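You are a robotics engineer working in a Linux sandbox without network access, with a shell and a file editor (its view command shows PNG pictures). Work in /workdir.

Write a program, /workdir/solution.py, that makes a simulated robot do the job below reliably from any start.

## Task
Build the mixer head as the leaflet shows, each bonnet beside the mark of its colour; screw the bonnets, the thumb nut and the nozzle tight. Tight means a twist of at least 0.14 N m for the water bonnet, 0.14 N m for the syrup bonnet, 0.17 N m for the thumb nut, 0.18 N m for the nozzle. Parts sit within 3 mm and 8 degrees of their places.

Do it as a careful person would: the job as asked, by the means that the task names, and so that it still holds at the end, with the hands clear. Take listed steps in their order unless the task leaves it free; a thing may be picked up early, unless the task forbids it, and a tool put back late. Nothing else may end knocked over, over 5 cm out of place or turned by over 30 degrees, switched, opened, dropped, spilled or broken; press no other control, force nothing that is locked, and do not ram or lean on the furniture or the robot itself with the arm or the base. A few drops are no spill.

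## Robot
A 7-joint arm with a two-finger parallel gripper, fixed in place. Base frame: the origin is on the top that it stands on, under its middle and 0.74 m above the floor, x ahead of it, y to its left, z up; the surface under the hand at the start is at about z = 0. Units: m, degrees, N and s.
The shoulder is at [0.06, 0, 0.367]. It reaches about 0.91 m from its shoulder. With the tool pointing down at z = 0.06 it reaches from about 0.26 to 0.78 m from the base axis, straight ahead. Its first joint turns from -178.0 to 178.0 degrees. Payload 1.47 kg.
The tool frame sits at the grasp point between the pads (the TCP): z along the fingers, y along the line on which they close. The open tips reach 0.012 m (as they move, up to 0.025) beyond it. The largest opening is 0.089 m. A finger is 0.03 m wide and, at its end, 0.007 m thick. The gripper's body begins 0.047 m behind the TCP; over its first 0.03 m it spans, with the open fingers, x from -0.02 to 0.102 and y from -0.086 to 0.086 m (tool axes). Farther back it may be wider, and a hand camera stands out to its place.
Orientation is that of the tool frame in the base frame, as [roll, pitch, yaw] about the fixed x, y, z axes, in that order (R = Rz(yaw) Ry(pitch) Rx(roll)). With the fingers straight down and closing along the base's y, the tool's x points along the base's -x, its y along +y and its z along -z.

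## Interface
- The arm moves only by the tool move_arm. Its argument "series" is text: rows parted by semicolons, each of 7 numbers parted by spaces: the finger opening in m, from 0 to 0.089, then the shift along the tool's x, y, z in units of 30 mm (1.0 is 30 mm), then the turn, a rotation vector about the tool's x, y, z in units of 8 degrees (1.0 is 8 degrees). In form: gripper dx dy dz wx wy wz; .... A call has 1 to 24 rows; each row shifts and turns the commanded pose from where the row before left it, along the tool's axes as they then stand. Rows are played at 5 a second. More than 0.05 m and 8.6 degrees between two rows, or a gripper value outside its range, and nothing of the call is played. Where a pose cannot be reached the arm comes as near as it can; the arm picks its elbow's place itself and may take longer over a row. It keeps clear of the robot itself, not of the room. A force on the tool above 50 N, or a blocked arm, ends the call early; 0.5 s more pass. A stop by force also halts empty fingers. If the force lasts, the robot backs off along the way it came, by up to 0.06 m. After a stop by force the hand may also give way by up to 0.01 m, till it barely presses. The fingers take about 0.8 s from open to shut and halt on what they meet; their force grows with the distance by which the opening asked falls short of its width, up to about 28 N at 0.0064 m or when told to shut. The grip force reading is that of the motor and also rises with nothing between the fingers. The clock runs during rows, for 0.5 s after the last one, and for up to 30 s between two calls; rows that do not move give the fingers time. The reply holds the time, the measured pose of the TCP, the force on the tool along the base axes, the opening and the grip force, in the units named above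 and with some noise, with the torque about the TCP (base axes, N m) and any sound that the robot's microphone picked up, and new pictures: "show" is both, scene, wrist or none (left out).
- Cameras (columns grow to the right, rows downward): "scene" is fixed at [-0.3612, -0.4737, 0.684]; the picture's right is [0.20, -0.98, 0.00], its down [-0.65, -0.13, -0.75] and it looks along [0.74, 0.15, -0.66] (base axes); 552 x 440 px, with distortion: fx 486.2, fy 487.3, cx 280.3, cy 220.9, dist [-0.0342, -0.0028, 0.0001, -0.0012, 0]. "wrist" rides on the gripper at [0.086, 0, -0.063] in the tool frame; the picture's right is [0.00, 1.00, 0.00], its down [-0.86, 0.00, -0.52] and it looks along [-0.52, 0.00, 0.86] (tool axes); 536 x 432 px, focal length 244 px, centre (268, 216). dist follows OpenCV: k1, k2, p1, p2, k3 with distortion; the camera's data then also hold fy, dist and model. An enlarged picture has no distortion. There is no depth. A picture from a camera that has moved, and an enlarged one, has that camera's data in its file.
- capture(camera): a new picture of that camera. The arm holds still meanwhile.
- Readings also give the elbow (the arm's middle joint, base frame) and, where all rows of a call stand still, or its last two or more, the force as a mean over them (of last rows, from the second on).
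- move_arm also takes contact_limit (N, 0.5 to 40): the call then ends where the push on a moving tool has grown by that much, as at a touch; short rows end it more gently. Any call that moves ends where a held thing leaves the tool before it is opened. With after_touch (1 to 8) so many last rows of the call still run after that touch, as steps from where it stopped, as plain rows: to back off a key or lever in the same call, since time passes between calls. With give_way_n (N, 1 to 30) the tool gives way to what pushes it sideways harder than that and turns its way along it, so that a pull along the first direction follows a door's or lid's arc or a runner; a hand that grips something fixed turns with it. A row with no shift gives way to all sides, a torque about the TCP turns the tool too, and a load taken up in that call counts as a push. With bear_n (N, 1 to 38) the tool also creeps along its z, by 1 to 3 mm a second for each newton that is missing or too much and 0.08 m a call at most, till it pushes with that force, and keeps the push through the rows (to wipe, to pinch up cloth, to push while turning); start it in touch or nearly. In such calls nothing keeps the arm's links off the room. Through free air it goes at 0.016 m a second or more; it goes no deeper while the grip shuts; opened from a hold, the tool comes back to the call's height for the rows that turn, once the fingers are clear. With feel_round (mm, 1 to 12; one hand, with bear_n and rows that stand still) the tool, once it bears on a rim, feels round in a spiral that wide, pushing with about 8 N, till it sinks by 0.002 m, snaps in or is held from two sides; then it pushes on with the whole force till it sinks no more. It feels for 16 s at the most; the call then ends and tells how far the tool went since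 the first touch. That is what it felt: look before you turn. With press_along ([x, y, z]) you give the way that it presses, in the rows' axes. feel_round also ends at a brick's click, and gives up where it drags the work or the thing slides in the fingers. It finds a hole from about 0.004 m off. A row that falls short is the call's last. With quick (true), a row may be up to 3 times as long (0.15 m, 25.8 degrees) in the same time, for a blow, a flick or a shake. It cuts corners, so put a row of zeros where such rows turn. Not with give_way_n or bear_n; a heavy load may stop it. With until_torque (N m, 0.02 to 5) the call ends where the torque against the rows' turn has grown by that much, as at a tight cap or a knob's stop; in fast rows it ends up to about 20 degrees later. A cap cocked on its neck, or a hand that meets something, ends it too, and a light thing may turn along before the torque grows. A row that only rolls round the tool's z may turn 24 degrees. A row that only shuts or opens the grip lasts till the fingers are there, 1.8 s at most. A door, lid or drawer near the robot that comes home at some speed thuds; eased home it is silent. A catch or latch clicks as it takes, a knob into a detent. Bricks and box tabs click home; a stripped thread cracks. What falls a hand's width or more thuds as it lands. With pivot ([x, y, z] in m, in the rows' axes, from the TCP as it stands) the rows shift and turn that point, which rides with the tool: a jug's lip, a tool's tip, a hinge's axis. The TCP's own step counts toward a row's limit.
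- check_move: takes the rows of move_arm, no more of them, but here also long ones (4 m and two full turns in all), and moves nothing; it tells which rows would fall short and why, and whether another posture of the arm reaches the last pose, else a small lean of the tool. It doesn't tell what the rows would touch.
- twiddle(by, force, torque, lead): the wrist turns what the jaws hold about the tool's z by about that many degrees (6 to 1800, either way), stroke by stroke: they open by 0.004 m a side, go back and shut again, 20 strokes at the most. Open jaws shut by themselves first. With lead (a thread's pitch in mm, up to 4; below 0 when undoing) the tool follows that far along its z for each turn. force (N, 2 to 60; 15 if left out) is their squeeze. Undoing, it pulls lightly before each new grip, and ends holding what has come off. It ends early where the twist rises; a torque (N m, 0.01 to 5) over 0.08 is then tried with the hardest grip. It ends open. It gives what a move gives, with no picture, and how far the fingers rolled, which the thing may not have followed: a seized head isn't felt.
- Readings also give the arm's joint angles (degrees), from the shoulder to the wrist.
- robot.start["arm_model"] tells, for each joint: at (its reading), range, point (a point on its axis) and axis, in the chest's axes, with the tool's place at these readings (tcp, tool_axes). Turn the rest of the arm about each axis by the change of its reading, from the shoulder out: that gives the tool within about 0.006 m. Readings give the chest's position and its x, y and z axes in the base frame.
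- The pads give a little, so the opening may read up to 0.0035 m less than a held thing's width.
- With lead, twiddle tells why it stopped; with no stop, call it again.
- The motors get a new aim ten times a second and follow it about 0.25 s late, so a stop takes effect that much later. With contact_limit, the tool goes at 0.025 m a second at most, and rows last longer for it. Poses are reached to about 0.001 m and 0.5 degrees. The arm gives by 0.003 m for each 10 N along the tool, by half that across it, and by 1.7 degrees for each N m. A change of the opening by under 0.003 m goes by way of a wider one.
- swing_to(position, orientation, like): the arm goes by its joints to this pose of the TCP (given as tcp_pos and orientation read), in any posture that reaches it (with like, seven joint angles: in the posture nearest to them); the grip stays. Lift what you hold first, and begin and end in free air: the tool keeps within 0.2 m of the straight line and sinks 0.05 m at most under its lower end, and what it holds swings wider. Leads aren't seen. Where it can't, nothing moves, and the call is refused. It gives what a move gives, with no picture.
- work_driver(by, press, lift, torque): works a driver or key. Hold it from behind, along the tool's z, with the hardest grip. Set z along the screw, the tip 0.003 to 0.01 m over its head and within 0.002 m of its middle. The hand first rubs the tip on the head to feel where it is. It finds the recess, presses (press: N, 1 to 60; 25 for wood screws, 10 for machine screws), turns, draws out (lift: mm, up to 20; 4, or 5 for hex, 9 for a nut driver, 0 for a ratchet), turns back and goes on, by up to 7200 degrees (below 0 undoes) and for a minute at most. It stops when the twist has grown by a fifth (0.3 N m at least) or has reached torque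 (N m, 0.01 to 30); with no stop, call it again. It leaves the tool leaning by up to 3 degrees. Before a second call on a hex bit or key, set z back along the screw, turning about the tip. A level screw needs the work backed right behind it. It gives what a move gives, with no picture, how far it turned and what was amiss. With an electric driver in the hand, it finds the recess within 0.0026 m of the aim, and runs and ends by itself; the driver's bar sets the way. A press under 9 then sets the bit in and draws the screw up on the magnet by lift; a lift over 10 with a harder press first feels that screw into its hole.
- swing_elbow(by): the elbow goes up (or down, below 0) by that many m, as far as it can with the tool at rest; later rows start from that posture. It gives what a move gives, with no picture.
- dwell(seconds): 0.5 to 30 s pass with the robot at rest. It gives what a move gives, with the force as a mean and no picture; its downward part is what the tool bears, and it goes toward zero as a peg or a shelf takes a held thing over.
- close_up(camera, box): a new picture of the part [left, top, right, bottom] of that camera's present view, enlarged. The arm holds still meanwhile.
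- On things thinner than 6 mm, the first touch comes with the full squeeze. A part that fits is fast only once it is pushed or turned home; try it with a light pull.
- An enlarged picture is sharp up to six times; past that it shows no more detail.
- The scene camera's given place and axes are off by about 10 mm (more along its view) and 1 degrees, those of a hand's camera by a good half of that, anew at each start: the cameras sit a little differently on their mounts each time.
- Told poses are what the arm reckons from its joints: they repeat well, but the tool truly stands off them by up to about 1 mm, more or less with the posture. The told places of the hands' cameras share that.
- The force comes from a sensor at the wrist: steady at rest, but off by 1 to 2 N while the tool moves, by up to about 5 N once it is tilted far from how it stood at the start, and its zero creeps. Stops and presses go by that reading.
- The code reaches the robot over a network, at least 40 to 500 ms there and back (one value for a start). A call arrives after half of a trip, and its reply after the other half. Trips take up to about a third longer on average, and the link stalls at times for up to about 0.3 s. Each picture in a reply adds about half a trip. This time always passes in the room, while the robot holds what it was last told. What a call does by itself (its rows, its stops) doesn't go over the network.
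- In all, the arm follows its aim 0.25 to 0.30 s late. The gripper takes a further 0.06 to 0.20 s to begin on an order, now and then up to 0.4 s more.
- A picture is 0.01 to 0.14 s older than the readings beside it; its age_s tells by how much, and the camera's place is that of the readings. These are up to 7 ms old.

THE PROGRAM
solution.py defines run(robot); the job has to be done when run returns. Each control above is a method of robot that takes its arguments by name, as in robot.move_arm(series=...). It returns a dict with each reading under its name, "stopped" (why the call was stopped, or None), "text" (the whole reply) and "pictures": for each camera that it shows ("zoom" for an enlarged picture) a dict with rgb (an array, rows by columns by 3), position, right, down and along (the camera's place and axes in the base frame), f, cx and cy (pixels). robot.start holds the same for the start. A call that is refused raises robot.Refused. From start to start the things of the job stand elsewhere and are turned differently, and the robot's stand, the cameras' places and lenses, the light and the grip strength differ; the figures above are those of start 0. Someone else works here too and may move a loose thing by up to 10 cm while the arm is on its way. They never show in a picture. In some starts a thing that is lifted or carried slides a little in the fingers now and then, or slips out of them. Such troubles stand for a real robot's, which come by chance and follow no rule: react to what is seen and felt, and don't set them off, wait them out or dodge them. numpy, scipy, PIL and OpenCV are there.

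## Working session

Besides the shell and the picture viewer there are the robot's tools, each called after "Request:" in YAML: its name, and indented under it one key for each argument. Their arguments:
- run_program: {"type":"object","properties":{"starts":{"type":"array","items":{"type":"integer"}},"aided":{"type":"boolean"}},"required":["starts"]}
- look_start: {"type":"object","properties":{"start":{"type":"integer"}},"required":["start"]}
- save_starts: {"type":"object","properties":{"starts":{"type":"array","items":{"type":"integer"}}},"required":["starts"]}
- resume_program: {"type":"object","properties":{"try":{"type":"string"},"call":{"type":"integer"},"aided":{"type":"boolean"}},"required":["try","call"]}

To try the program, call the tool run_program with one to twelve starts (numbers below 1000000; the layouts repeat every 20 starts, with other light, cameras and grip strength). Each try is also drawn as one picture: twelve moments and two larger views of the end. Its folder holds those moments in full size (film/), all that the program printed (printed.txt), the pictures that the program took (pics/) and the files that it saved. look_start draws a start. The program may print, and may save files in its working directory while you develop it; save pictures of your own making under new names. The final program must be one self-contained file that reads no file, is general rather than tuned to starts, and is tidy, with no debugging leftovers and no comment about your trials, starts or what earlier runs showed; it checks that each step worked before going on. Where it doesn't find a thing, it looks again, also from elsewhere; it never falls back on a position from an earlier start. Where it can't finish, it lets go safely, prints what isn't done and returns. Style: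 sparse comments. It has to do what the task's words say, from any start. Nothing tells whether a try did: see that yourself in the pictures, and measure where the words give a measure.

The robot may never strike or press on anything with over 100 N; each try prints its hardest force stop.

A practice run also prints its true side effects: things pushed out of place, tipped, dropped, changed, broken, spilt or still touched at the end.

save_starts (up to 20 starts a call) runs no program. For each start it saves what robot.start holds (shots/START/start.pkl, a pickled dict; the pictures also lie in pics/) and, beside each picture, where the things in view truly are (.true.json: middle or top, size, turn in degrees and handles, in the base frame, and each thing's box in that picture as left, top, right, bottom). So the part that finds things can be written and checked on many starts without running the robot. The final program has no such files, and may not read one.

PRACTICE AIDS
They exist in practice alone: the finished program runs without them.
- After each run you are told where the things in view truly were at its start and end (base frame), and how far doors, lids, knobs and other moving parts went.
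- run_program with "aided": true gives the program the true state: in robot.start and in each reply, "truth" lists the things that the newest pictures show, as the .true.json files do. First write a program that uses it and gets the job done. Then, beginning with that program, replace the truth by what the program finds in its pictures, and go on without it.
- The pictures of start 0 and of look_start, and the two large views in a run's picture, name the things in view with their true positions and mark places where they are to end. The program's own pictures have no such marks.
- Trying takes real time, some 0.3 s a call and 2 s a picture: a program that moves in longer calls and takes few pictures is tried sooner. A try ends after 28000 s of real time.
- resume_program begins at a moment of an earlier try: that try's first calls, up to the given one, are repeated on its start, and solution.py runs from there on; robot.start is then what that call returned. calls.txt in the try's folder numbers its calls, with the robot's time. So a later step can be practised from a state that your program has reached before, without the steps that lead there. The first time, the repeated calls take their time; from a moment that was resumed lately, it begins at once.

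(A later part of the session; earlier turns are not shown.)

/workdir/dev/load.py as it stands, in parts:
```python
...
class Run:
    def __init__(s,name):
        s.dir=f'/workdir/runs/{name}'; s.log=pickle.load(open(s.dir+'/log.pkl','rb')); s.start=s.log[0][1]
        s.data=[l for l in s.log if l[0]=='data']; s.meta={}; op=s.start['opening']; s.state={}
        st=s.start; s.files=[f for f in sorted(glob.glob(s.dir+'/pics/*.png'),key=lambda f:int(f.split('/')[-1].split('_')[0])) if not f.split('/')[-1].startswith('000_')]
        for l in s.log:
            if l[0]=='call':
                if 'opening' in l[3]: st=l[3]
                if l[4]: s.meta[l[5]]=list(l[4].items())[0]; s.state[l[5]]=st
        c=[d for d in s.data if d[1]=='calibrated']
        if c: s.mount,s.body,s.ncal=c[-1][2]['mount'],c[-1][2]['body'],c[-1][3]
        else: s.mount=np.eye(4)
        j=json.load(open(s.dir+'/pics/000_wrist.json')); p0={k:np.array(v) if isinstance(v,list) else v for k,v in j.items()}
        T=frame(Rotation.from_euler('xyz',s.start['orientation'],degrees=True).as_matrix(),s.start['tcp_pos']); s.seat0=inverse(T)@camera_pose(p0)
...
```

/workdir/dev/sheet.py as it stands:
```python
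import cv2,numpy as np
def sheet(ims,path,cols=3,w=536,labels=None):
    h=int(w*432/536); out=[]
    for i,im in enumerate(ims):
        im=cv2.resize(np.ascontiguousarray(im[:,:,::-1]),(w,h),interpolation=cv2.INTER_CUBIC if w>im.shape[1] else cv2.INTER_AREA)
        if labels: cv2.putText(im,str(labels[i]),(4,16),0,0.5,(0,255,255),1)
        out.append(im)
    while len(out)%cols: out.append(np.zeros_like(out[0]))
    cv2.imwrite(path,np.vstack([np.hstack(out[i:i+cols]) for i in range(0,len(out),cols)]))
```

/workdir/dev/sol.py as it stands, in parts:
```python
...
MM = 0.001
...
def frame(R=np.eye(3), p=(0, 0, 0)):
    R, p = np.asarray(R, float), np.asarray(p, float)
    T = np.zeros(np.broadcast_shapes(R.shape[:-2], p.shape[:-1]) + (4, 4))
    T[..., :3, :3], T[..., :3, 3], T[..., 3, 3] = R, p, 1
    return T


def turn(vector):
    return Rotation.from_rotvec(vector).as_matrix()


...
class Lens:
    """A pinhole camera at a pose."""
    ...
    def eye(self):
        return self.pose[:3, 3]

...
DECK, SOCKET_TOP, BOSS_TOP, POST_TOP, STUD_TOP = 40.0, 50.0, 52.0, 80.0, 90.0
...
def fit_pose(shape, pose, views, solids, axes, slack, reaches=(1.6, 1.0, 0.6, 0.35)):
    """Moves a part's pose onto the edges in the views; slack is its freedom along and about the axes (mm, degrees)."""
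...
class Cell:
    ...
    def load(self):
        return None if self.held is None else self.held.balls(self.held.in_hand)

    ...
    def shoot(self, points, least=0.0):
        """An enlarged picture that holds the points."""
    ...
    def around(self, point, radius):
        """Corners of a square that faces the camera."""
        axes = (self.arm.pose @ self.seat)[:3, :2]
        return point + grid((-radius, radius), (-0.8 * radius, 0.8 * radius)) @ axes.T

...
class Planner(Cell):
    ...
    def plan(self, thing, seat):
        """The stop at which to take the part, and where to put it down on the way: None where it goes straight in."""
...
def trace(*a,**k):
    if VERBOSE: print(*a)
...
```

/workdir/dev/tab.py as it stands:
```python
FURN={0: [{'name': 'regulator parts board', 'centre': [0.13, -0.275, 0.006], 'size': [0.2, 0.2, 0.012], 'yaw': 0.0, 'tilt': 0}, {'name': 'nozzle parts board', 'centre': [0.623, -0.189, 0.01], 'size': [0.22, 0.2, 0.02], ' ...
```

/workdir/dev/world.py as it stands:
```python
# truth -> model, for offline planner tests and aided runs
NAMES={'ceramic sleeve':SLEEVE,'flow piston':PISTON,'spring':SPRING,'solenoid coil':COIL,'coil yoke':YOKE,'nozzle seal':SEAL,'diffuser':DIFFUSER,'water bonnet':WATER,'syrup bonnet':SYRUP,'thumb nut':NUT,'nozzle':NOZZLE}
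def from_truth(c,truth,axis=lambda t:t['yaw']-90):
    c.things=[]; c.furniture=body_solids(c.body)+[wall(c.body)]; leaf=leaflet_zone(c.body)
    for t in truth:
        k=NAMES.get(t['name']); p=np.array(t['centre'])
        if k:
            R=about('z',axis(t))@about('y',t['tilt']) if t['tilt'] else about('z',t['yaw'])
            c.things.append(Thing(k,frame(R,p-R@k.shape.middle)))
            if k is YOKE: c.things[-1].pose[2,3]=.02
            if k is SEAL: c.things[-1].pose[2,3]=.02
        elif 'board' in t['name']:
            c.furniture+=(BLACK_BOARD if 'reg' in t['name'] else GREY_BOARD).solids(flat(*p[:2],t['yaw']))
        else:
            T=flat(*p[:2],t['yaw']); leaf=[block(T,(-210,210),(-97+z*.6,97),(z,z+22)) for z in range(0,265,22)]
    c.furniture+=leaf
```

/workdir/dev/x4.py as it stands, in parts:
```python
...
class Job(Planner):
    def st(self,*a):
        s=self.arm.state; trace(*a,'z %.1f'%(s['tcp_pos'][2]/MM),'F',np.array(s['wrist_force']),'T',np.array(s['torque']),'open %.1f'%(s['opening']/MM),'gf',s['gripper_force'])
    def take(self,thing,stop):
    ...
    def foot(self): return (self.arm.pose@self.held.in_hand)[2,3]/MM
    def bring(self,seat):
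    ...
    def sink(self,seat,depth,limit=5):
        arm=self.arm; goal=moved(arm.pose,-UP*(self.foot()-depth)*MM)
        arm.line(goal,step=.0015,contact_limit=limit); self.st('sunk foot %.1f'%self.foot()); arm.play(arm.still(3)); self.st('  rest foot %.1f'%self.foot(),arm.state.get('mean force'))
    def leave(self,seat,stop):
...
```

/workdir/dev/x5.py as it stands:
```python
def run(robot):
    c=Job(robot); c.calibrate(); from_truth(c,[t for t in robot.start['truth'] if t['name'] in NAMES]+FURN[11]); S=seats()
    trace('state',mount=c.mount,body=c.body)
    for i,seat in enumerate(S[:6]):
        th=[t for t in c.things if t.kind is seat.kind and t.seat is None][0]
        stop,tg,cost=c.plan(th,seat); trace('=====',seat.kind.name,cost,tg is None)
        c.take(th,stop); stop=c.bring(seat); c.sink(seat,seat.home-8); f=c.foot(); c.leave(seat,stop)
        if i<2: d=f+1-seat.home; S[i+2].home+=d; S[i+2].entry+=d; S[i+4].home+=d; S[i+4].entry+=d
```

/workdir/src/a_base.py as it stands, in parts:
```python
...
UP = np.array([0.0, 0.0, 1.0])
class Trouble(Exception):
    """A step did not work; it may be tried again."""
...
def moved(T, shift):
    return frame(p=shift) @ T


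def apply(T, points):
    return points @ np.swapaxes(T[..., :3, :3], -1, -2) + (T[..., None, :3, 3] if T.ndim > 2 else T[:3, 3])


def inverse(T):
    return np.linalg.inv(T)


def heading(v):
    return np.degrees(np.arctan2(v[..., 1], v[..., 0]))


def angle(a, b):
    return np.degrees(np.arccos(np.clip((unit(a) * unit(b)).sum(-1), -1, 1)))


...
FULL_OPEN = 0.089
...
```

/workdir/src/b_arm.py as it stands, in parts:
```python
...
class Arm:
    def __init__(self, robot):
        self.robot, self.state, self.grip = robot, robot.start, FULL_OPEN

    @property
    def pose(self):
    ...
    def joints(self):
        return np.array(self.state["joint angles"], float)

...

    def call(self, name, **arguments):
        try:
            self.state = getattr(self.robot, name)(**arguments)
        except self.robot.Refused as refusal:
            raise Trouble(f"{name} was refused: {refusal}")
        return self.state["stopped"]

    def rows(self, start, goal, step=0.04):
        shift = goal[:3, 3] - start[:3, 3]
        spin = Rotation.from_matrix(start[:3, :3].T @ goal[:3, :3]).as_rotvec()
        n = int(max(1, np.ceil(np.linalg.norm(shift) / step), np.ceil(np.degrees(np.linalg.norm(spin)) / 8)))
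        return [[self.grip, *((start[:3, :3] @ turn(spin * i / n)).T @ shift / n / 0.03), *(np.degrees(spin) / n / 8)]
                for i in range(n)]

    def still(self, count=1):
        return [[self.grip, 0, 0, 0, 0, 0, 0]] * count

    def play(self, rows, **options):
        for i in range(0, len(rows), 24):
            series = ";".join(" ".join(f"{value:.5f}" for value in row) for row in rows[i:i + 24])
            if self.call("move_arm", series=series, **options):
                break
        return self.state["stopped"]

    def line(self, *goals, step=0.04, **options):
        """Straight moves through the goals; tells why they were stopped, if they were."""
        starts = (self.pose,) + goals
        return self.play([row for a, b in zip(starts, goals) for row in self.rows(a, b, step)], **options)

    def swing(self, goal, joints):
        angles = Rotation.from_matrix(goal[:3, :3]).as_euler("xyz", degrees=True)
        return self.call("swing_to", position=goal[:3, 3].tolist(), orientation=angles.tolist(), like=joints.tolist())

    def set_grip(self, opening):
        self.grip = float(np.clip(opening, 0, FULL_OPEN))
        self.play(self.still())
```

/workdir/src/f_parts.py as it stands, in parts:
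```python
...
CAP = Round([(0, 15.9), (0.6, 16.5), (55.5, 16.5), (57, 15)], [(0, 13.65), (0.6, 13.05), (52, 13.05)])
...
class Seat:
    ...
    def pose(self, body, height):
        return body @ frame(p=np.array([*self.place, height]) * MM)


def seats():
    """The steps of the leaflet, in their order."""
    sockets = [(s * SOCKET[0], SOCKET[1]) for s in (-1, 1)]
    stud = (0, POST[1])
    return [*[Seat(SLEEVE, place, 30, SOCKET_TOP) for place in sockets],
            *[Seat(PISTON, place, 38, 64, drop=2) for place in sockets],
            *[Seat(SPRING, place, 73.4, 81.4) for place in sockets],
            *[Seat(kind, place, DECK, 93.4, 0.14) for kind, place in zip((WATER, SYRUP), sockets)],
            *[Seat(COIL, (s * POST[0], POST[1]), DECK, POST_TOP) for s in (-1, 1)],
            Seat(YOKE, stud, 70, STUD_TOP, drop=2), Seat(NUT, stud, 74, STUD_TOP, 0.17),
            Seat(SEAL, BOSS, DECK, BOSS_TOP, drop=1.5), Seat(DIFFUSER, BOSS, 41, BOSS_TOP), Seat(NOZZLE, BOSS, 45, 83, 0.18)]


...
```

```bash
cd /workdir; cut -c1-210 runs/009_start11/trace.txt
```

```text
[8 p4 14s] calibrated [  0.13  -6.28 -13.9 ] [349.35 305.4 ] -179.85 0.12
[8 p4 14s] state
[8 p4 14s] ===== sleeve 3.36 True
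[11 p5 20s] hover sleeve [-0.19  0.29 -0.27] tilt 0.15 lean 14.86
[14 p5 27s] down [0.75 0.14 1.2 ] z 49.9 F [-0.2  0.2  0.5] T [-0.04 -0.04  0.  ] open 27.5 gf 0.00
[15 p5 29s] shut z 49.6 F [0.  0.5 0.4] T [-0.05  0.01 -0.01] open 18.0 gf 27.30
[16 p5 31s] lifted z 108.7 F [0.4 0.2 0. ] T [-0.04  0.04  0.01] open 18.0 gf 27.70
[19 p6 36s] in hand [-0.89 -0.48 -0.92] [ 0.44  0.25 -0.12]
[20 p7 36s] body [-0.08 -0.25  0.62]
[21 p7 39s] miss [0.25 0.34 4.33]
[22 p7 40s] entry [0.05 0.24 0.63] z 102.5 F [-0.3  0.  -0.5] T [-0.01 -0.05  0.  ] open 18.0 gf 27.60
[23 p7 45s]    stop: stopped in row 20: the force on the tool changed by as much as was asked; the commanded pose now lies on the row's line, as far along as the tool got
[23 p7 45s] sunk foot 29.2 z 78.0 F [-0.7 -0.2  0.2] T [ 0.03 -0.06  0.01] open 18.0 gf 27.10
[24 p7 47s]   rest foot 29.4 [-0.42, 0.7, 0.3] z 78.2 F [-0.5  0.9  0.6] T [ 0.08 -0.08  0.  ] open 18.0 gf 27.20
[25 p7 49s] open z 78.1 F [-0.6 -0.3 -0.4] T [ 0.02 -0.07  0.  ] open 28.1 gf 0.00
[27 p8 51s] left sleeve [-66.63 -19.89  28.2 ] 0.08
[27 p8 51s] ===== sleeve 2.34 True
[31 p9 56s] hover sleeve [0.11 0.04 0.31] tilt 0.07 lean 0.07
[34 p9 64s] down [0.35 0.46 0.43] z 46.7 F [-0.1  0.1  0. ] T [-0.03 -0.03  0.01] open 28.1 gf 0.00
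[35 p9 65s] shut z 46.5 F [ 0.2 -0.1  0. ] T [-0.01  0.02  0.  ] open 18.0 gf 24.40
[36 p9 67s] lifted z 106.5 F [-0.2 -0.1 -0.3] T [ 0.03 -0.04 -0.01] open 18.0 gf 24.60
[40 p10 72s] in hand [-0.06 -0.25 -0.1 ] [-0.05  0.18  0.  ]
[41 p11 72s] body [ 0.3  -0.26  0.19]
[42 p11 74s] miss [0.45 0.56 4.22]
[43 p11 76s] entry [-0.25 -0.74 -0.08] z 98.7 F [0.1 0.2 0.1] T [-0.03  0.    0.01] open 18.0 gf 24.90
[44 p11 80s]    stop: stopped in row 18: the force on the tool changed by as much as was asked; the commanded pose now lies on the row's line, as far along as the tool got
[44 p11 80s] sunk foot 29.3 z 75.4 F [0.1 0.2 0.6] T [-0.09 -0.02  0.  ] open 18.0 gf 25.30
[45 p11 82s]   rest foot 29.3 [0.11, 0.18, 0.42] z 75.4 F [0.  0.3 0.2] T [-0.06 -0.01  0.  ] open 18.0 gf 25.10
[46 p11 84s] open z 75.4 F [-0.1  0.2  0. ] T [-0.03 -0.03  0.  ] open 28.1 gf 0.00
[48 p12 86s] left sleeve [ 65.07 -20.35  28.53] 0.43
[48 p12 86s] ===== piston 0.00 True
[51 p13 91s] hover piston [-0.79  0.54  0.04] tilt 0.30 lean 0.30
[54 p13 98s] down [-0.24  0.79 -0.99] z 50.0 F [0.  0.1 0.3] T [-0.02  0.   -0.01] open 26.4 gf 0.00
[55 p13 100s] shut z 50.4 F [-0.1 -0.1  0.3] T [ 0.01 -0.02 -0.01] open 15.9 gf 22.70
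[56 p13 102s] lifted z 110.4 F [ 0.   0.2 -0.2] T [-0.02 -0.01 -0.01] open 15.9 gf 21.80
[59 p14 105s] in hand [-0.11 -0.48  0.48] [ 0.43  0.19 -0.  ]
[60 p15 105s] body [ 0.37 -0.02  0.6 ]
[61 p15 108s] miss [ 0.43 -0.29  3.41]
[62 p15 110s] entry [ 0.13 -0.19  0.31] z 118.4 F [0.3 0.1 0. ] T [-0.02  0.04  0.  ] open 15.9 gf 22.30
[63 p15 116s]    stop: stopped in row 24: the force on the tool changed by as much as was asked; the commanded pose now lies on the row's line, as far along as the tool got
[63 p15 116s] sunk foot 36.8 z 87.3 F [-0.1  0.3  0.7] T [-0.04  0.01  0.  ] open 15.9 gf 22.40
[64 p15 117s]   rest foot 36.8 [-0.09, 0.07, 0.52] z 87.3 F [0.  0.2 0.4] T [-0.04  0.    0.  ] open 15.9 gf 22.30
[65 p15 119s] open z 87.2 F [ 0.3 -0.2  0.2] T [ 0.03  0.03 -0.01] open 25.5 gf 0.00
[67 p16 121s] left piston [-67.09 -19.83  35.68] 0.51
[67 p16 121s] ===== piston 0.00 True
[70 p17 125s] hover piston [-0.37  0.12  0.04] tilt 0.33 lean 0.33
[73 p17 132s] down [-0.1  -0.04 -0.19] z 50.8 F [ 0.   0.2 -0.1] T [-0.03 -0.02  0.  ] open 25.5 gf 0.00
[74 p17 133s] shut z 51.0 F [0.  0.  0.2] T [ 0.   -0.02 -0.01] open 15.9 gf 25.30
[75 p17 135s] lifted z 110.4 F [-0.4  0.1 -0.2] T [-0.02 -0.08 -0.01] open 15.9 gf 25.20
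[78 p18 139s] in hand [-0.22 -0.57  0.16] [ 0.65  0.22 -0.  ]
[79 p19 139s] body [-0.02  0.09  0.23]
[80 p19 143s] miss [-1.04  0.22  4.13]
[81 p19 144s] entry [0.16 0.52 0.33] z 118.2 F [0.1 0.3 0.1] T [-0.04 -0.01  0.  ] open 15.9 gf 25.60
[82 p19 150s]    stop: stopped in row 24: the force on the tool changed by as much as was asked; the commanded pose now lies on the row's line, as far along as the tool got
[82 p19 150s] sunk foot 36.6 z 87.4 F [-0.3  0.   0.6] T [ 0.   -0.03 -0.01] open 15.9 gf 24.90
[83 p19 152s]   rest foot 36.6 [-0.2, 0.46, 0.45] z 87.4 F [0.  0.4 0.7] T [-0.01 -0.01 -0.01] open 15.9 gf 25.30
[84 p19 154s] open z 87.6 F [-0.2  0.2  0.2] T [-0.02 -0.04 -0.01] open 25.5 gf 0.20
[86 p20 156s] left piston [ 64.31 -19.4   36.08] 0.23
[86 p20 156s] ===== spring 0.59 True
[89 p21 160s] hover spring [ 0.  0. -0.] tilt 0.00 lean 0.00
[92 p21 167s] down [0.1  0.   0.48] z 27.4 F [ 0.   0.  -0.2] T [ 0.01 -0.01 -0.01] open 23.5 gf 0.00
[93 p21 169s] shut z 27.3 F [-0.2  0.4  0. ] T [-0.05 -0.04  0.  ] open 14.5 gf 27.50
[94 p21 171s] lifted z 86.9 F [-0.2  0.  -0.1] T [ 0.   -0.05  0.  ] open 14.5 gf 28.10
[97 p22 174s] in hand [-0. -0. -0.] [-0.  0. -0.]
[98 p23 174s] body [ 0.17 -0.39  0.59]
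[99 p23 177s] miss [-0.12  0.53  4.66]
[100 p23 178s] entry [-0.42  0.03 -0.44] z 111.8 F [-0.3  0.3 -0.1] T [-0.05 -0.06  0.  ] open 14.5 gf 27.30
[101 p23 182s]    stop: stopped in row 13: the force on the tool changed by as much as was asked; the commanded pose now lies on the row's line, as far along as the tool got
[101 p23 182s] sunk foot 70.8 z 98.1 F [-0.1 -0.1  0.6] T [ 0.02 -0.04  0.  ] open 14.5 gf 28.00
[102 p23 184s]   rest foot 70.8 [0.05, 0.13, 0.36] z 98.1 F [0.  0.2 0.3] T [-0.01 -0.03  0.  ] open 14.5 gf 27.40
[103 p23 186s] open z 98.3 F [ 0.   0.2 -0.2] T [-0.02 -0.02  0.  ] open 24.4 gf 0.10
[105 p24 188s] left spring [-66.04 -19.37  70.41] 0.32
[105 p24 188s] ===== spring 0.60 True
[108 p25 192s] hover spring [ 0.  0. -0.] tilt 0.00 lean 0.00
[111 p25 198s] down [-0.5  -0.3  -0.42] z 26.5 F [ 0.2  0.2 -0.1] T [-0.04  0.01  0.  ] open 24.4 gf 0.00
[112 p25 200s] shut z 26.5 F [-0.1  0.1 -0.1] T [-0.03 -0.04  0.  ] open 14.5 gf 24.10
[113 p25 202s] lifted z 86.4 F [ 0.1  0.3 -0.5] T [-0.05  0.   -0.01] open 14.5 gf 24.30
[116 p26 206s] in hand [0. 0. 0.] [-0.  0.  0.]
[117 p27 206s] body [ 0.37 -0.08  0.13]
[118 p27 209s] miss [-0.04  0.16  4.45]
[119 p27 210s] entry [ 0.06  0.26 -0.45] z 110.4 F [-0.3  0.3 -0.2] T [-0.03 -0.07 -0.01] open 14.5 gf 23.90
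[120 p27 214s]    stop: stopped in row 12: the force on the tool changed by as much as was asked; the commanded pose now lies on the row's line, as far along as the tool got
[120 p27 214s] sunk foot 70.7 z 97.2 F [0.1 0.4 0.2] T [-0.07  0.   -0.02] open 14.5 gf 23.90
[121 p27 215s]   rest foot 70.7 [0.04, 0.28, 0.24] z 97.2 F [0.1 0.1 0.2] T [-0.02 -0.01  0.  ] open 14.5 gf 23.60
[122 p27 217s] open z 97.2 F [ 0.2  0.4 -0.2] T [-0.06  0.   -0.01] open 24.4 gf 0.00
[124 p28 219s] left spring [ 65.75 -20.11  70.57] 0.41
```

```bash
cd /workdir
cd dev; python3 - <<'E'
from load import *
r=Run('009_start11'); C=None; prev=None; n=0
for l in r.log:
    if l[0]!='call' or 'tcp_pos' not in l[3]: continue
    M=frame(Rotation.from_euler('xyz',l[3]['orientation'],degrees=True).as_matrix(),l[3]['tcp_pos'])
    if l[1]=='swing_to': C=frame(Rotation.from_euler('xyz',l[2]['orientation'],degrees=True).as_matrix(),l[2]['position']); D=C
    else:
        D=prev
        for row in l[2]['series'].split(';'):
            v=np.array(row.split(),float); S=frame(turn(np.radians(v[4:]*8)),v[1:4]*.03); C=C@S; D=D@S
        if l[3]['stopped']: C=M
    prev=M; n+=1
    if 10<n<48: print(l[1][:4],'vs cmd',(M-C)[:3,3]/MM,Rotation.from_matrix(M[:3,:3]@C[:3,:3].T).as_rotvec(degrees=True),'vs meas',(M-D)[:3,3]/MM,'STOP' if l[3]['stopped'] else '', '%.1f'%l[6])
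print(l[3]['text'])
E
```

```text
move vs cmd [ 0.57 -0.6  -0.98] [ 0.17 -0.06  0.15] vs meas [ 0.1 -0.2 -0.9]  3.4
swin vs cmd [-0.16 -0.23 -0.2 ] [-0.1   0.24 -0.13] vs meas [-0.16 -0.23 -0.2 ]  6.9
swin vs cmd [ 0.24 -0.63 -0.38] [-0.1   0.24 -0.13] vs meas [ 0.24 -0.63 -0.38]  2.6
move vs cmd [ 0.46 -0.3  -0.05] [ 0.12  0.05 -0.09] vs meas [0.25 0.34 0.33]  2.4
move vs cmd [ 0.51 -0.05  0.58] [-0.08  0.02 -0.11] vs meas [0.05 0.24 0.63]  2.0
move vs cmd [0. 0. 0.] [0. 0. 0.] vs meas [-0.    0.8   7.25] STOP 6.2
move vs cmd [-0.3 -0.8  0.2] [0. 0. 0.] vs meas [-0.3 -0.8  0.2]  3.2
move vs cmd [-0.3 -0.8  0.1] [0. 0. 0.] vs meas [ 0.   0.  -0.1]  1.9
move vs cmd [ 0.1 -1.   0.2] [ 0.07 -0.07 -0.  ] vs meas [ 0.4 -0.2  0.1]  1.6
move vs cmd [ 0.2 -1.  -0. ] [0. 0. 0.] vs meas [ 0.1  0.  -0.2]  1.5
swin vs cmd [-0.4 -0.4  0.1] [ 0.07 -0.07 -0.  ] vs meas [-0.4 -0.4  0.1]  1.4
swin vs cmd [ 0.2  -0.3  -0.06] [-0. -0. -0.] vs meas [ 0.2  -0.3  -0.06]  1.8
move vs cmd [-0.75 -0.14 -0.43] [-0.05  0.02 -0.  ] vs meas [-0.95  0.16 -0.37]  0.9
move vs cmd [ 0.09 -0.32  0.2 ] [-0.1   0.03 -0.  ] vs meas [ 0.85 -0.14  0.63]  2.2
move vs cmd [0.44 0.13 0.62] [-0.1  -0.04 -0.  ] vs meas [0.35 0.46 0.43]  1.2
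move vs cmd [0.34 0.03 0.42] [-0.1  -0.04 -0.  ] vs meas [-0.1 -0.1 -0.2]  2.3
move vs cmd [ 0.   -0.46  0.42] [-0.1  -0.04 -0.  ] vs meas [-0.3 -0.6  0. ]  2.7
swin vs cmd [ 0.8  0.2 -0.2] [ 0.  0. -0.] vs meas [ 0.8  0.2 -0.2]  1.5
swin vs cmd [-1.    0.83 -0.3 ] [ 0.03 -0.02 -0.15] vs meas [-1.    0.83 -0.3 ]  3.2
swin vs cmd [-0.2  -0.17 -0.19] [ 0.02 -0.24 -0.05] vs meas [-0.2  -0.17 -0.19]  2.2
move vs cmd [0.28 0.39 0.04] [-0.16  0.03 -0.05] vs meas [0.45 0.56 0.22]  1.7
move vs cmd [ 0.03 -0.35 -0.04] [ 0.14  0.14 -0.05] vs meas [-0.25 -0.74 -0.08]  2.0
move vs cmd [0. 0. 0.] [0. 0. 0.] vs meas [0.2  0.4  7.32] STOP 5.9
move vs cmd [0.  0.2 0. ] [0. 0. 0.] vs meas [0.  0.2 0. ]  2.5
move vs cmd [0.  0.2 0. ] [0. 0. 0.] vs meas [0. 0. 0.]  1.4
move vs cmd [-1.4 -0.4  0.1] [0. 0. 0.] vs meas [-1.4 -0.6  0.1]  1.2
move vs cmd [-1.2 -0.3 -0.1] [0. 0. 0.] vs meas [ 0.2  0.1 -0.2]  1.5
swin vs cmd [-0.   -0.7  -0.65] [ 0.07 -0.07  0.2 ] vs meas [-0.   -0.7  -0.65]  1.5
move vs cmd [-0.13  0.3  -0.24] [-0.22 -0.19 -0.1 ] vs meas [-0.14  0.99  0.41]  1.5
move vs cmd [ 0.57 -0.17  0.67] [0.12 0.04 0.1 ] vs meas [ 0.56 -0.31  0.91]  2.4
move vs cmd [ 0.32  0.63 -0.33] [-0.18 -0.09 -0.2 ] vs meas [-0.24  0.79 -0.99]  1.8
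move vs cmd [0.42 0.63 0.07] [-0.18 -0.09 -0.2 ] vs meas [0.1 0.  0.4]  1.1
move vs cmd [0.03 0.52 0.07] [-0.18 -0.09 -0.2 ] vs meas [-0.3 -0.3 -0. ]  2.5
swin vs cmd [ 0.1 -0.4 -0.7] [ 0. -0.  0.] vs meas [ 0.1 -0.4 -0.7]  2.1
swin vs cmd [-0.33  0.01  0.29] [-0.34  0.06 -0.15] vs meas [-0.33  0.01  0.29]  2.4
move vs cmd [ 0.1  -0.29 -0.3 ] [ 0.18  0.14 -0.15] vs meas [ 0.43 -0.29 -0.59]  2.5
move vs cmd [ 0.22 -0.47  0.01] [ 0.12 -0.07 -0.14] vs meas [ 0.13 -0.19  0.31]  2.6Traceback (most recent call last):
  File "<stdin>", line 14, in <module>
TypeError: 'int' object is not subscriptable
```

```bash
cd /workdir; head -12 runs/009_start11/calls.txt | cut -c1-150; tail -3 runs/009_start11/calls.txt | cut -c1-150; python3 - <<'E'
s=open('src/b_arm.py').read()
s=s.replace('''        self.robot, self.state, self.grip = robot, robot.start, FULL_OPEN
''','''        self.robot, self.state, self.grip = robot, robot.start, FULL_OPEN
        self.aim = self.pose
''')
s=s.replace('''    def call(self, name, **arguments):
        try:
            self.state = getattr(self.robot, name)(**arguments)
        except self.robot.Refused as refusal:
            raise Trouble(f"{name} was refused: {refusal}")
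        return self.state["stopped"]
''','''    def call(self, name, **arguments):
        try:
            self.state = getattr(self.robot, name)(**arguments)
        except self.robot.Refused as refusal:
            raise Trouble(f"{name} was refused: {refusal}")
        self.aim = self.pose
        return self.state["stopped"]

    def arrived(self, goal):
        """Rows go on from the commanded pose, which the arm misses a little; tells why it stopped, if it did."""
        if not self.state["stopped"] and np.abs(goal - self.pose)[:3, :3].max() < 0.02 and gap(goal, self.pose) < 2.5 * MM:
            self.aim = goal
        return self.state["stopped"]
''')
s=s.replace('''        starts = (self.pose,) + goals
        return self.play([row for a, b in zip(starts, goals) for row in self.rows(a, b, step)], **options)''','''        starts = (self.aim,) + goals
        self.play([row for a, b in zip(starts, goals) for row in self.rows(a, b, step)], **options)
        return self.arrived(goals[-1])''')
s=s.replace('''        return self.call("swing_to", position=goal[:3, 3].tolist(), orientation=angles.tolist(), like=joints.tolist())''','''        self.call("swing_to", position=goal[:3, 3].tolist(), orientation=angles.tolist(), like=joints.tolist())
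        return self.arrived(goal)''')
s=s.replace('''        self.play(self.still())''','''        self.line(self.aim)''')
open('src/b_arm.py','w').write(s)
s=open('src/a_base.py').read()
s=s.replace('''def heading(v):''','''def gap(a, b):
    return np.linalg.norm(a[:3, 3] - b[:3, 3])


def heading(v):''')
open('src/a_base.py','w').write(s)
s=open('src/f_parts.py').read()
s=s.replace("place, 30, SOCKET_TOP","place, 28, SOCKET_TOP").replace("place, 38, 64","place, 36, 62").replace("place, 73.4, 81.4","place, 71.3, 79.4").replace("DECK, 93.4","DECK, 91.4")
open('src/f_parts.py','w').write(s)
E
cat > dev/x5.py <<'E'
def restore(robot,n):
    c=Job.__new__(Job); c.robot=robot; c.arm=Arm(robot); c.arm.grip=c.arm.opening; c.spoilt=[]; c.held=None
    c.native=Lens(np.array(SNAP['seat']),244.3,(268,216),(536,432)); c.mount=np.array(SNAP['mount']); c.body=np.array(SNAP['body'])
    from_truth(c,TRUTH+FURN[11]); S=seats()
    for seat in S[:n]:
        th=[t for t in c.things if t.kind is seat.kind and t.seat is None][0]; th.pose=seat.pose(c.body,seat.home); th.seat=seat
    return c,S
def tw(c,**k):
    c.arm.call('twiddle',**k); c.st('twiddle',k); trace(c.arm.state['text'][:330].replace('\n',' | '))
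def run(robot):
    c,S=restore(robot,6); arm=c.arm
    for seat in S[6:8]:
        th=[t for t in c.things if t.kind is seat.kind and t.seat is None][0]
        stop,tg,cost=c.plan(th,seat); trace('=====',seat.kind.name,cost,tg is None)
        c.take(th,stop); stop=c.bring(seat)
        arm.line(moved(arm.aim,-UP*.036),step=.004,contact_limit=5); c.sink(seat,38)
        arm.play(arm.still(8),bear_n=6); c.st('borne foot %.1f'%c.foot())
        if seat is S[6]:
            for k in range(5):
                tw(c,by=180,lead=2,torque=.2); v=c.shoot(c.around(seat.pose(c.body,75)[:3,3],.04))
                P=fit_pose(CAP,seat.pose(c.local,43),[v],[],np.eye(3),(.5,.5,5,2,2,2),(3,2,1,.6,.35)); trace('cap',apply(inverse(c.local),P[:3,3])/MM,angle(P[:3,2],UP),kind=th.kind.name,pose=P)
        else:
            sg=1
            for k in range(6):
                arm.play([[arm.grip,0,0,0,0,0,1.25]]*3+arm.still(2),bear_n=5,until_torque=.15); c.st('turned foot %.1f'%c.foot(),arm.joints[6])
                if arm.joints[6]>140 or arm.joints[6]<-140: break
            for k in range(2): tw(c,by=720,lead=2,torque=.2)
        c.leave(seat,stop)
E
cd dev; python3 - <<'E'
from load import *
r=Run('009_start11')
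open('snap.py','w').write('SNAP='+repr(dict(seat=r.seat0.tolist(),mount=r.mount.tolist(),body=r.body.tolist()))+'\nTRUTH='+repr([t for t in r.start['truth'] if 'leaf' not in t['name'] and 'board' not in t['name']])+'\n')
import json; print({k:v for k,v in json.load(open(r.dir+'/pics/000_wrist.json')).items() if k in('f','cx','cy')})
E
cd ..; python3 dev/build.py dev/world.py dev/tab.py dev/snap.py dev/x4.py dev/x5.py
```

```text
1 2.3 s swing_to
2 2.8 s close_up
3 5.9 s swing_to
4 6.3 s close_up
5 9.9 s swing_to
6 10.5 s close_up
7 13.5 s swing_to
8 14.0 s close_up
9 17.4 s move_arm
10 20.4 s swing_to
11 20.9 s close_up
12 22.6 s move_arm
122 216.9 s move_arm
123 219.1 s move_arm
124 219.6 s close_up
{'f': 244.3, 'cx': 268.0, 'cy': 216.0}
```

```bash
cd /workdir && wc -l src/*.py dev/*.py && cat dev/x4.py && cat dev/x5.py
```

```text
   213 src/a_base.py
    67 src/b_arm.py
   132 src/c_view.py
    83 src/d_body.py
   162 src/e_shapes.py
    92 src/f_parts.py
   174 src/h_cell.py
   179 src/i_plan.py
    63 dev/bodycal.py
    43 dev/bodycal2.py
    12 dev/build.py
    44 dev/fit0.py
    36 dev/kin.py
    38 dev/lay.py
    27 dev/load.py
    12 dev/montage.py
    25 dev/plantest.py
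    42 dev/prof.py
    42 dev/prof2.py
    28 dev/rec.py
    12 dev/recal.py
     9 dev/sheet.py
     2 dev/snap.py
  1106 dev/sol.py
     1 dev/tab.py
    29 dev/table.py
    16 dev/world.py
    76 dev/x1.py
    87 dev/x2.py
    12 dev/x3.py
    68 dev/x4.py
    28 dev/x5.py
  2960 total
def squared(T):
    """in-hand pose after the pads have centred and squared the part"""
    return T
class Job(Planner):
    def st(self,*a):
        s=self.arm.state; trace(*a,'z %.1f'%(s['tcp_pos'][2]/MM),'F',np.array(s['wrist_force']),'T',np.array(s['torque']),'open %.1f'%(s['opening']/MM),'gf',s['gripper_force'])
    def take(self,thing,stop):
        arm,shape=self.arm,thing.kind.shape
        arm.set_grip(thing.kind.width+2*GAP)
        self.travel(moved(stop.tool,stop.way))
        view=self.shoot(self.around(thing.middle,max(shape.radius,shape.height/2)+.012))
        part=stop.part
        if thing.kind is not SPRING:
            for _ in range(2): part=fit_pose(shape,part,[view],self.solids([thing]),np.eye(3),(3,3,.3,.5,.5,2))
        trace('hover',thing.kind.name,(apply(part,shape.middle)-thing.middle)/MM,'tilt',angle(part[:3,2],stop.part[:3,2]),'lean',angle(stop.tool[:3,2],-part[:3,2]),kind=thing.kind.name,pose=part)
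        tool=part@inverse(stop.part)@stop.tool
        arm.line(moved(tool,stop.way*.8)); arm.line(moved(tool,unit(stop.way)*.006),step=.005,contact_limit=5)
        arm.line(tool,step=.0015,contact_limit=4); self.st('down',(arm.pose[:3,3]-tool[:3,3])/MM)
        if thing.kind is SEAL:
            for d in (.5,2,4): arm.set_grip(thing.kind.width+.003) ; arm.set_grip(thing.kind.width-d*MM); self.st('seal',d)
        arm.set_grip(thing.kind.width-.01); self.st('shut')
        T=inverse(arm.pose)@part; m=apply(T,shape.middle); R=swing_onto(T[:3,2],T[:3,2]*[1,0,1])@T[:3,:3]
        thing.in_hand=frame(R,m*[1,0,1]-R@shape.middle); self.held=thing
        arm.line(moved(arm.pose,stop.way),step=.012); self.st('lifted')
    def look_held(self,extra=None):
        thing=self.held; shape=thing.kind.shape; P=self.arm.pose@thing.in_hand
        pts=apply(P,shape.hull); pts=pts if extra is None else np.vstack([pts,extra])
        view=self.shoot(np.vstack([self.around(p,.006) for p in pts]))
        P=view.tool@thing.in_hand
        if thing.kind is not SPRING:
            for _ in range(2): P=fit_pose(shape,P,[view],[],view.tool[:3,:3],(2,.7,1.5,.5,4,.5))
        T=inverse(view.tool)@P; trace('in hand',(T[:3,3]-thing.in_hand[:3,3])/MM,Rotation.from_matrix(T[:3,:3]@thing.in_hand[:3,:3].T).as_rotvec(degrees=True),kind=thing.kind.name,pose=P)
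        thing.in_hand=T; return view
    def aligned(self,target):
        part=self.arm.pose@self.held.in_hand
        R=swing_onto(part[:3,2],target[:3,2])@part[:3,:3]
        if isinstance(self.held.kind.shape,Plate): R=about('z',(heading(target[:3,0])-heading(R[:,0])+90)%180-90)@R
        return frame(R,target[:3,3])@inverse(self.held.in_hand)
    def foot(self): return (self.arm.pose@self.held.in_hand)[2,3]/MM
    def bring(self,seat):
        thing=self.held; arm=self.arm
        targets,rise=self.seating(seat)
        stop=self.stops(thing,targets,inverse(thing.in_hand)[None],rise)[1](0)
        if stop is None:
            targets=[moved(targets[0],UP*.002)]; stop=self.stops(thing,targets,inverse(thing.in_hand)[None],rise)[1](0); trace('raised')
        self.travel(moved(stop.tool,stop.way))
        spot=seat.pose(self.body,50)[:3,3]
        v1=self.look_held(); v2=self.shoot(self.around(spot,.075))
        thing.pose=arm.pose@thing.in_hand
        body=fit_pose(VALVE,self.body,[v1,v2],self.solids()+thing.solids(),np.eye(3),(1,1,.7,.05,.05,.15))
        trace('body',(seat.pose(body,50)[:3,3]-spot)/MM,kind='body',pose=body)
        goal=self.aligned(seat.pose(body,seat.entry+2.5)); self.local=body
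        arm.line(moved(goal,UP*.004),step=.008); trace('miss',(arm.pose[:3,3]-goal[:3,3])/MM); arm.line(goal); self.st('entry',(arm.pose[:3,3]-goal[:3,3])/MM)
        return stop
    def sink(self,seat,depth,limit=5):
        arm=self.arm; goal=moved(arm.pose,-UP*(self.foot()-depth)*MM)
        arm.line(goal,step=.0015,contact_limit=limit); self.st('sunk foot %.1f'%self.foot()); arm.play(arm.still(3)); self.st('  rest foot %.1f'%self.foot(),arm.state.get('mean force'))
    def leave(self,seat,stop):
        thing=self.held; arm=self.arm
        arm.set_grip(thing.kind.width+2*GAP); self.st('open')
        thing.pose=arm.pose@thing.in_hand; self.held=None; thing.seat=seat; seat.thing=thing
        arm.line(moved(arm.pose,UP*.06),step=.012)
        view=self.shoot(self.around(thing.middle,.045)); shape=thing.kind.shape
        if thing.kind is not SPRING:
            for _ in range(2): thing.pose=fit_pose(shape,thing.pose,[view],self.solids([thing]),np.eye(3),(.7,.7,3,2,2,2))
        trace('left',thing.kind.name,apply(inverse(self.local),thing.pose[:3,3])/MM,angle(thing.pose[:3,2],UP),kind=thing.kind.name,pose=thing.pose)
def setup(robot):
    c=Job(robot); vs=c.calibrate(); return c
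def restore(robot,n):
    c=Job.__new__(Job); c.robot=robot; c.arm=Arm(robot); c.arm.grip=c.arm.opening; c.spoilt=[]; c.held=None
    c.native=Lens(np.array(SNAP['seat']),244.3,(268,216),(536,432)); c.mount=np.array(SNAP['mount']); c.body=np.array(SNAP['body'])
    from_truth(c,TRUTH+FURN[11]); S=seats()
    for seat in S[:n]:
        th=[t for t in c.things if t.kind is seat.kind and t.seat is None][0]; th.pose=seat.pose(c.body,seat.home); th.seat=seat
    return c,S
def tw(c,**k):
    c.arm.call('twiddle',**k); c.st('twiddle',k); trace(c.arm.state['text'][:330].replace('\n',' | '))
def run(robot):
    c,S=restore(robot,6); arm=c.arm
    for seat in S[6:8]:
        th=[t for t in c.things if t.kind is seat.kind and t.seat is None][0]
        stop,tg,cost=c.plan(th,seat); trace('=====',seat.kind.name,cost,tg is None)
        c.take(th,stop); stop=c.bring(seat)
        arm.line(moved(arm.aim,-UP*.036),step=.004,contact_limit=5); c.sink(seat,38)
        arm.play(arm.still(8),bear_n=6); c.st('borne foot %.1f'%c.foot())
        if seat is S[6]:
            for k in range(5):
                tw(c,by=180,lead=2,torque=.2); v=c.shoot(c.around(seat.pose(c.body,75)[:3,3],.04))
                P=fit_pose(CAP,seat.pose(c.local,43),[v],[],np.eye(3),(.5,.5,5,2,2,2),(3,2,1,.6,.35)); trace('cap',apply(inverse(c.local),P[:3,3])/MM,angle(P[:3,2],UP),kind=th.kind.name,pose=P)
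        else:
            sg=1
            for k in range(6):
                arm.play([[arm.grip,0,0,0,0,0,1.25]]*3+arm.still(2),bear_n=5,until_torque=.15); c.st('turned foot %.1f'%c.foot(),arm.joints[6])
                if arm.joints[6]>140 or arm.joints[6]<-140: break
            for k in range(2): tw(c,by=720,lead=2,torque=.2)
        c.leave(seat,stop)
```

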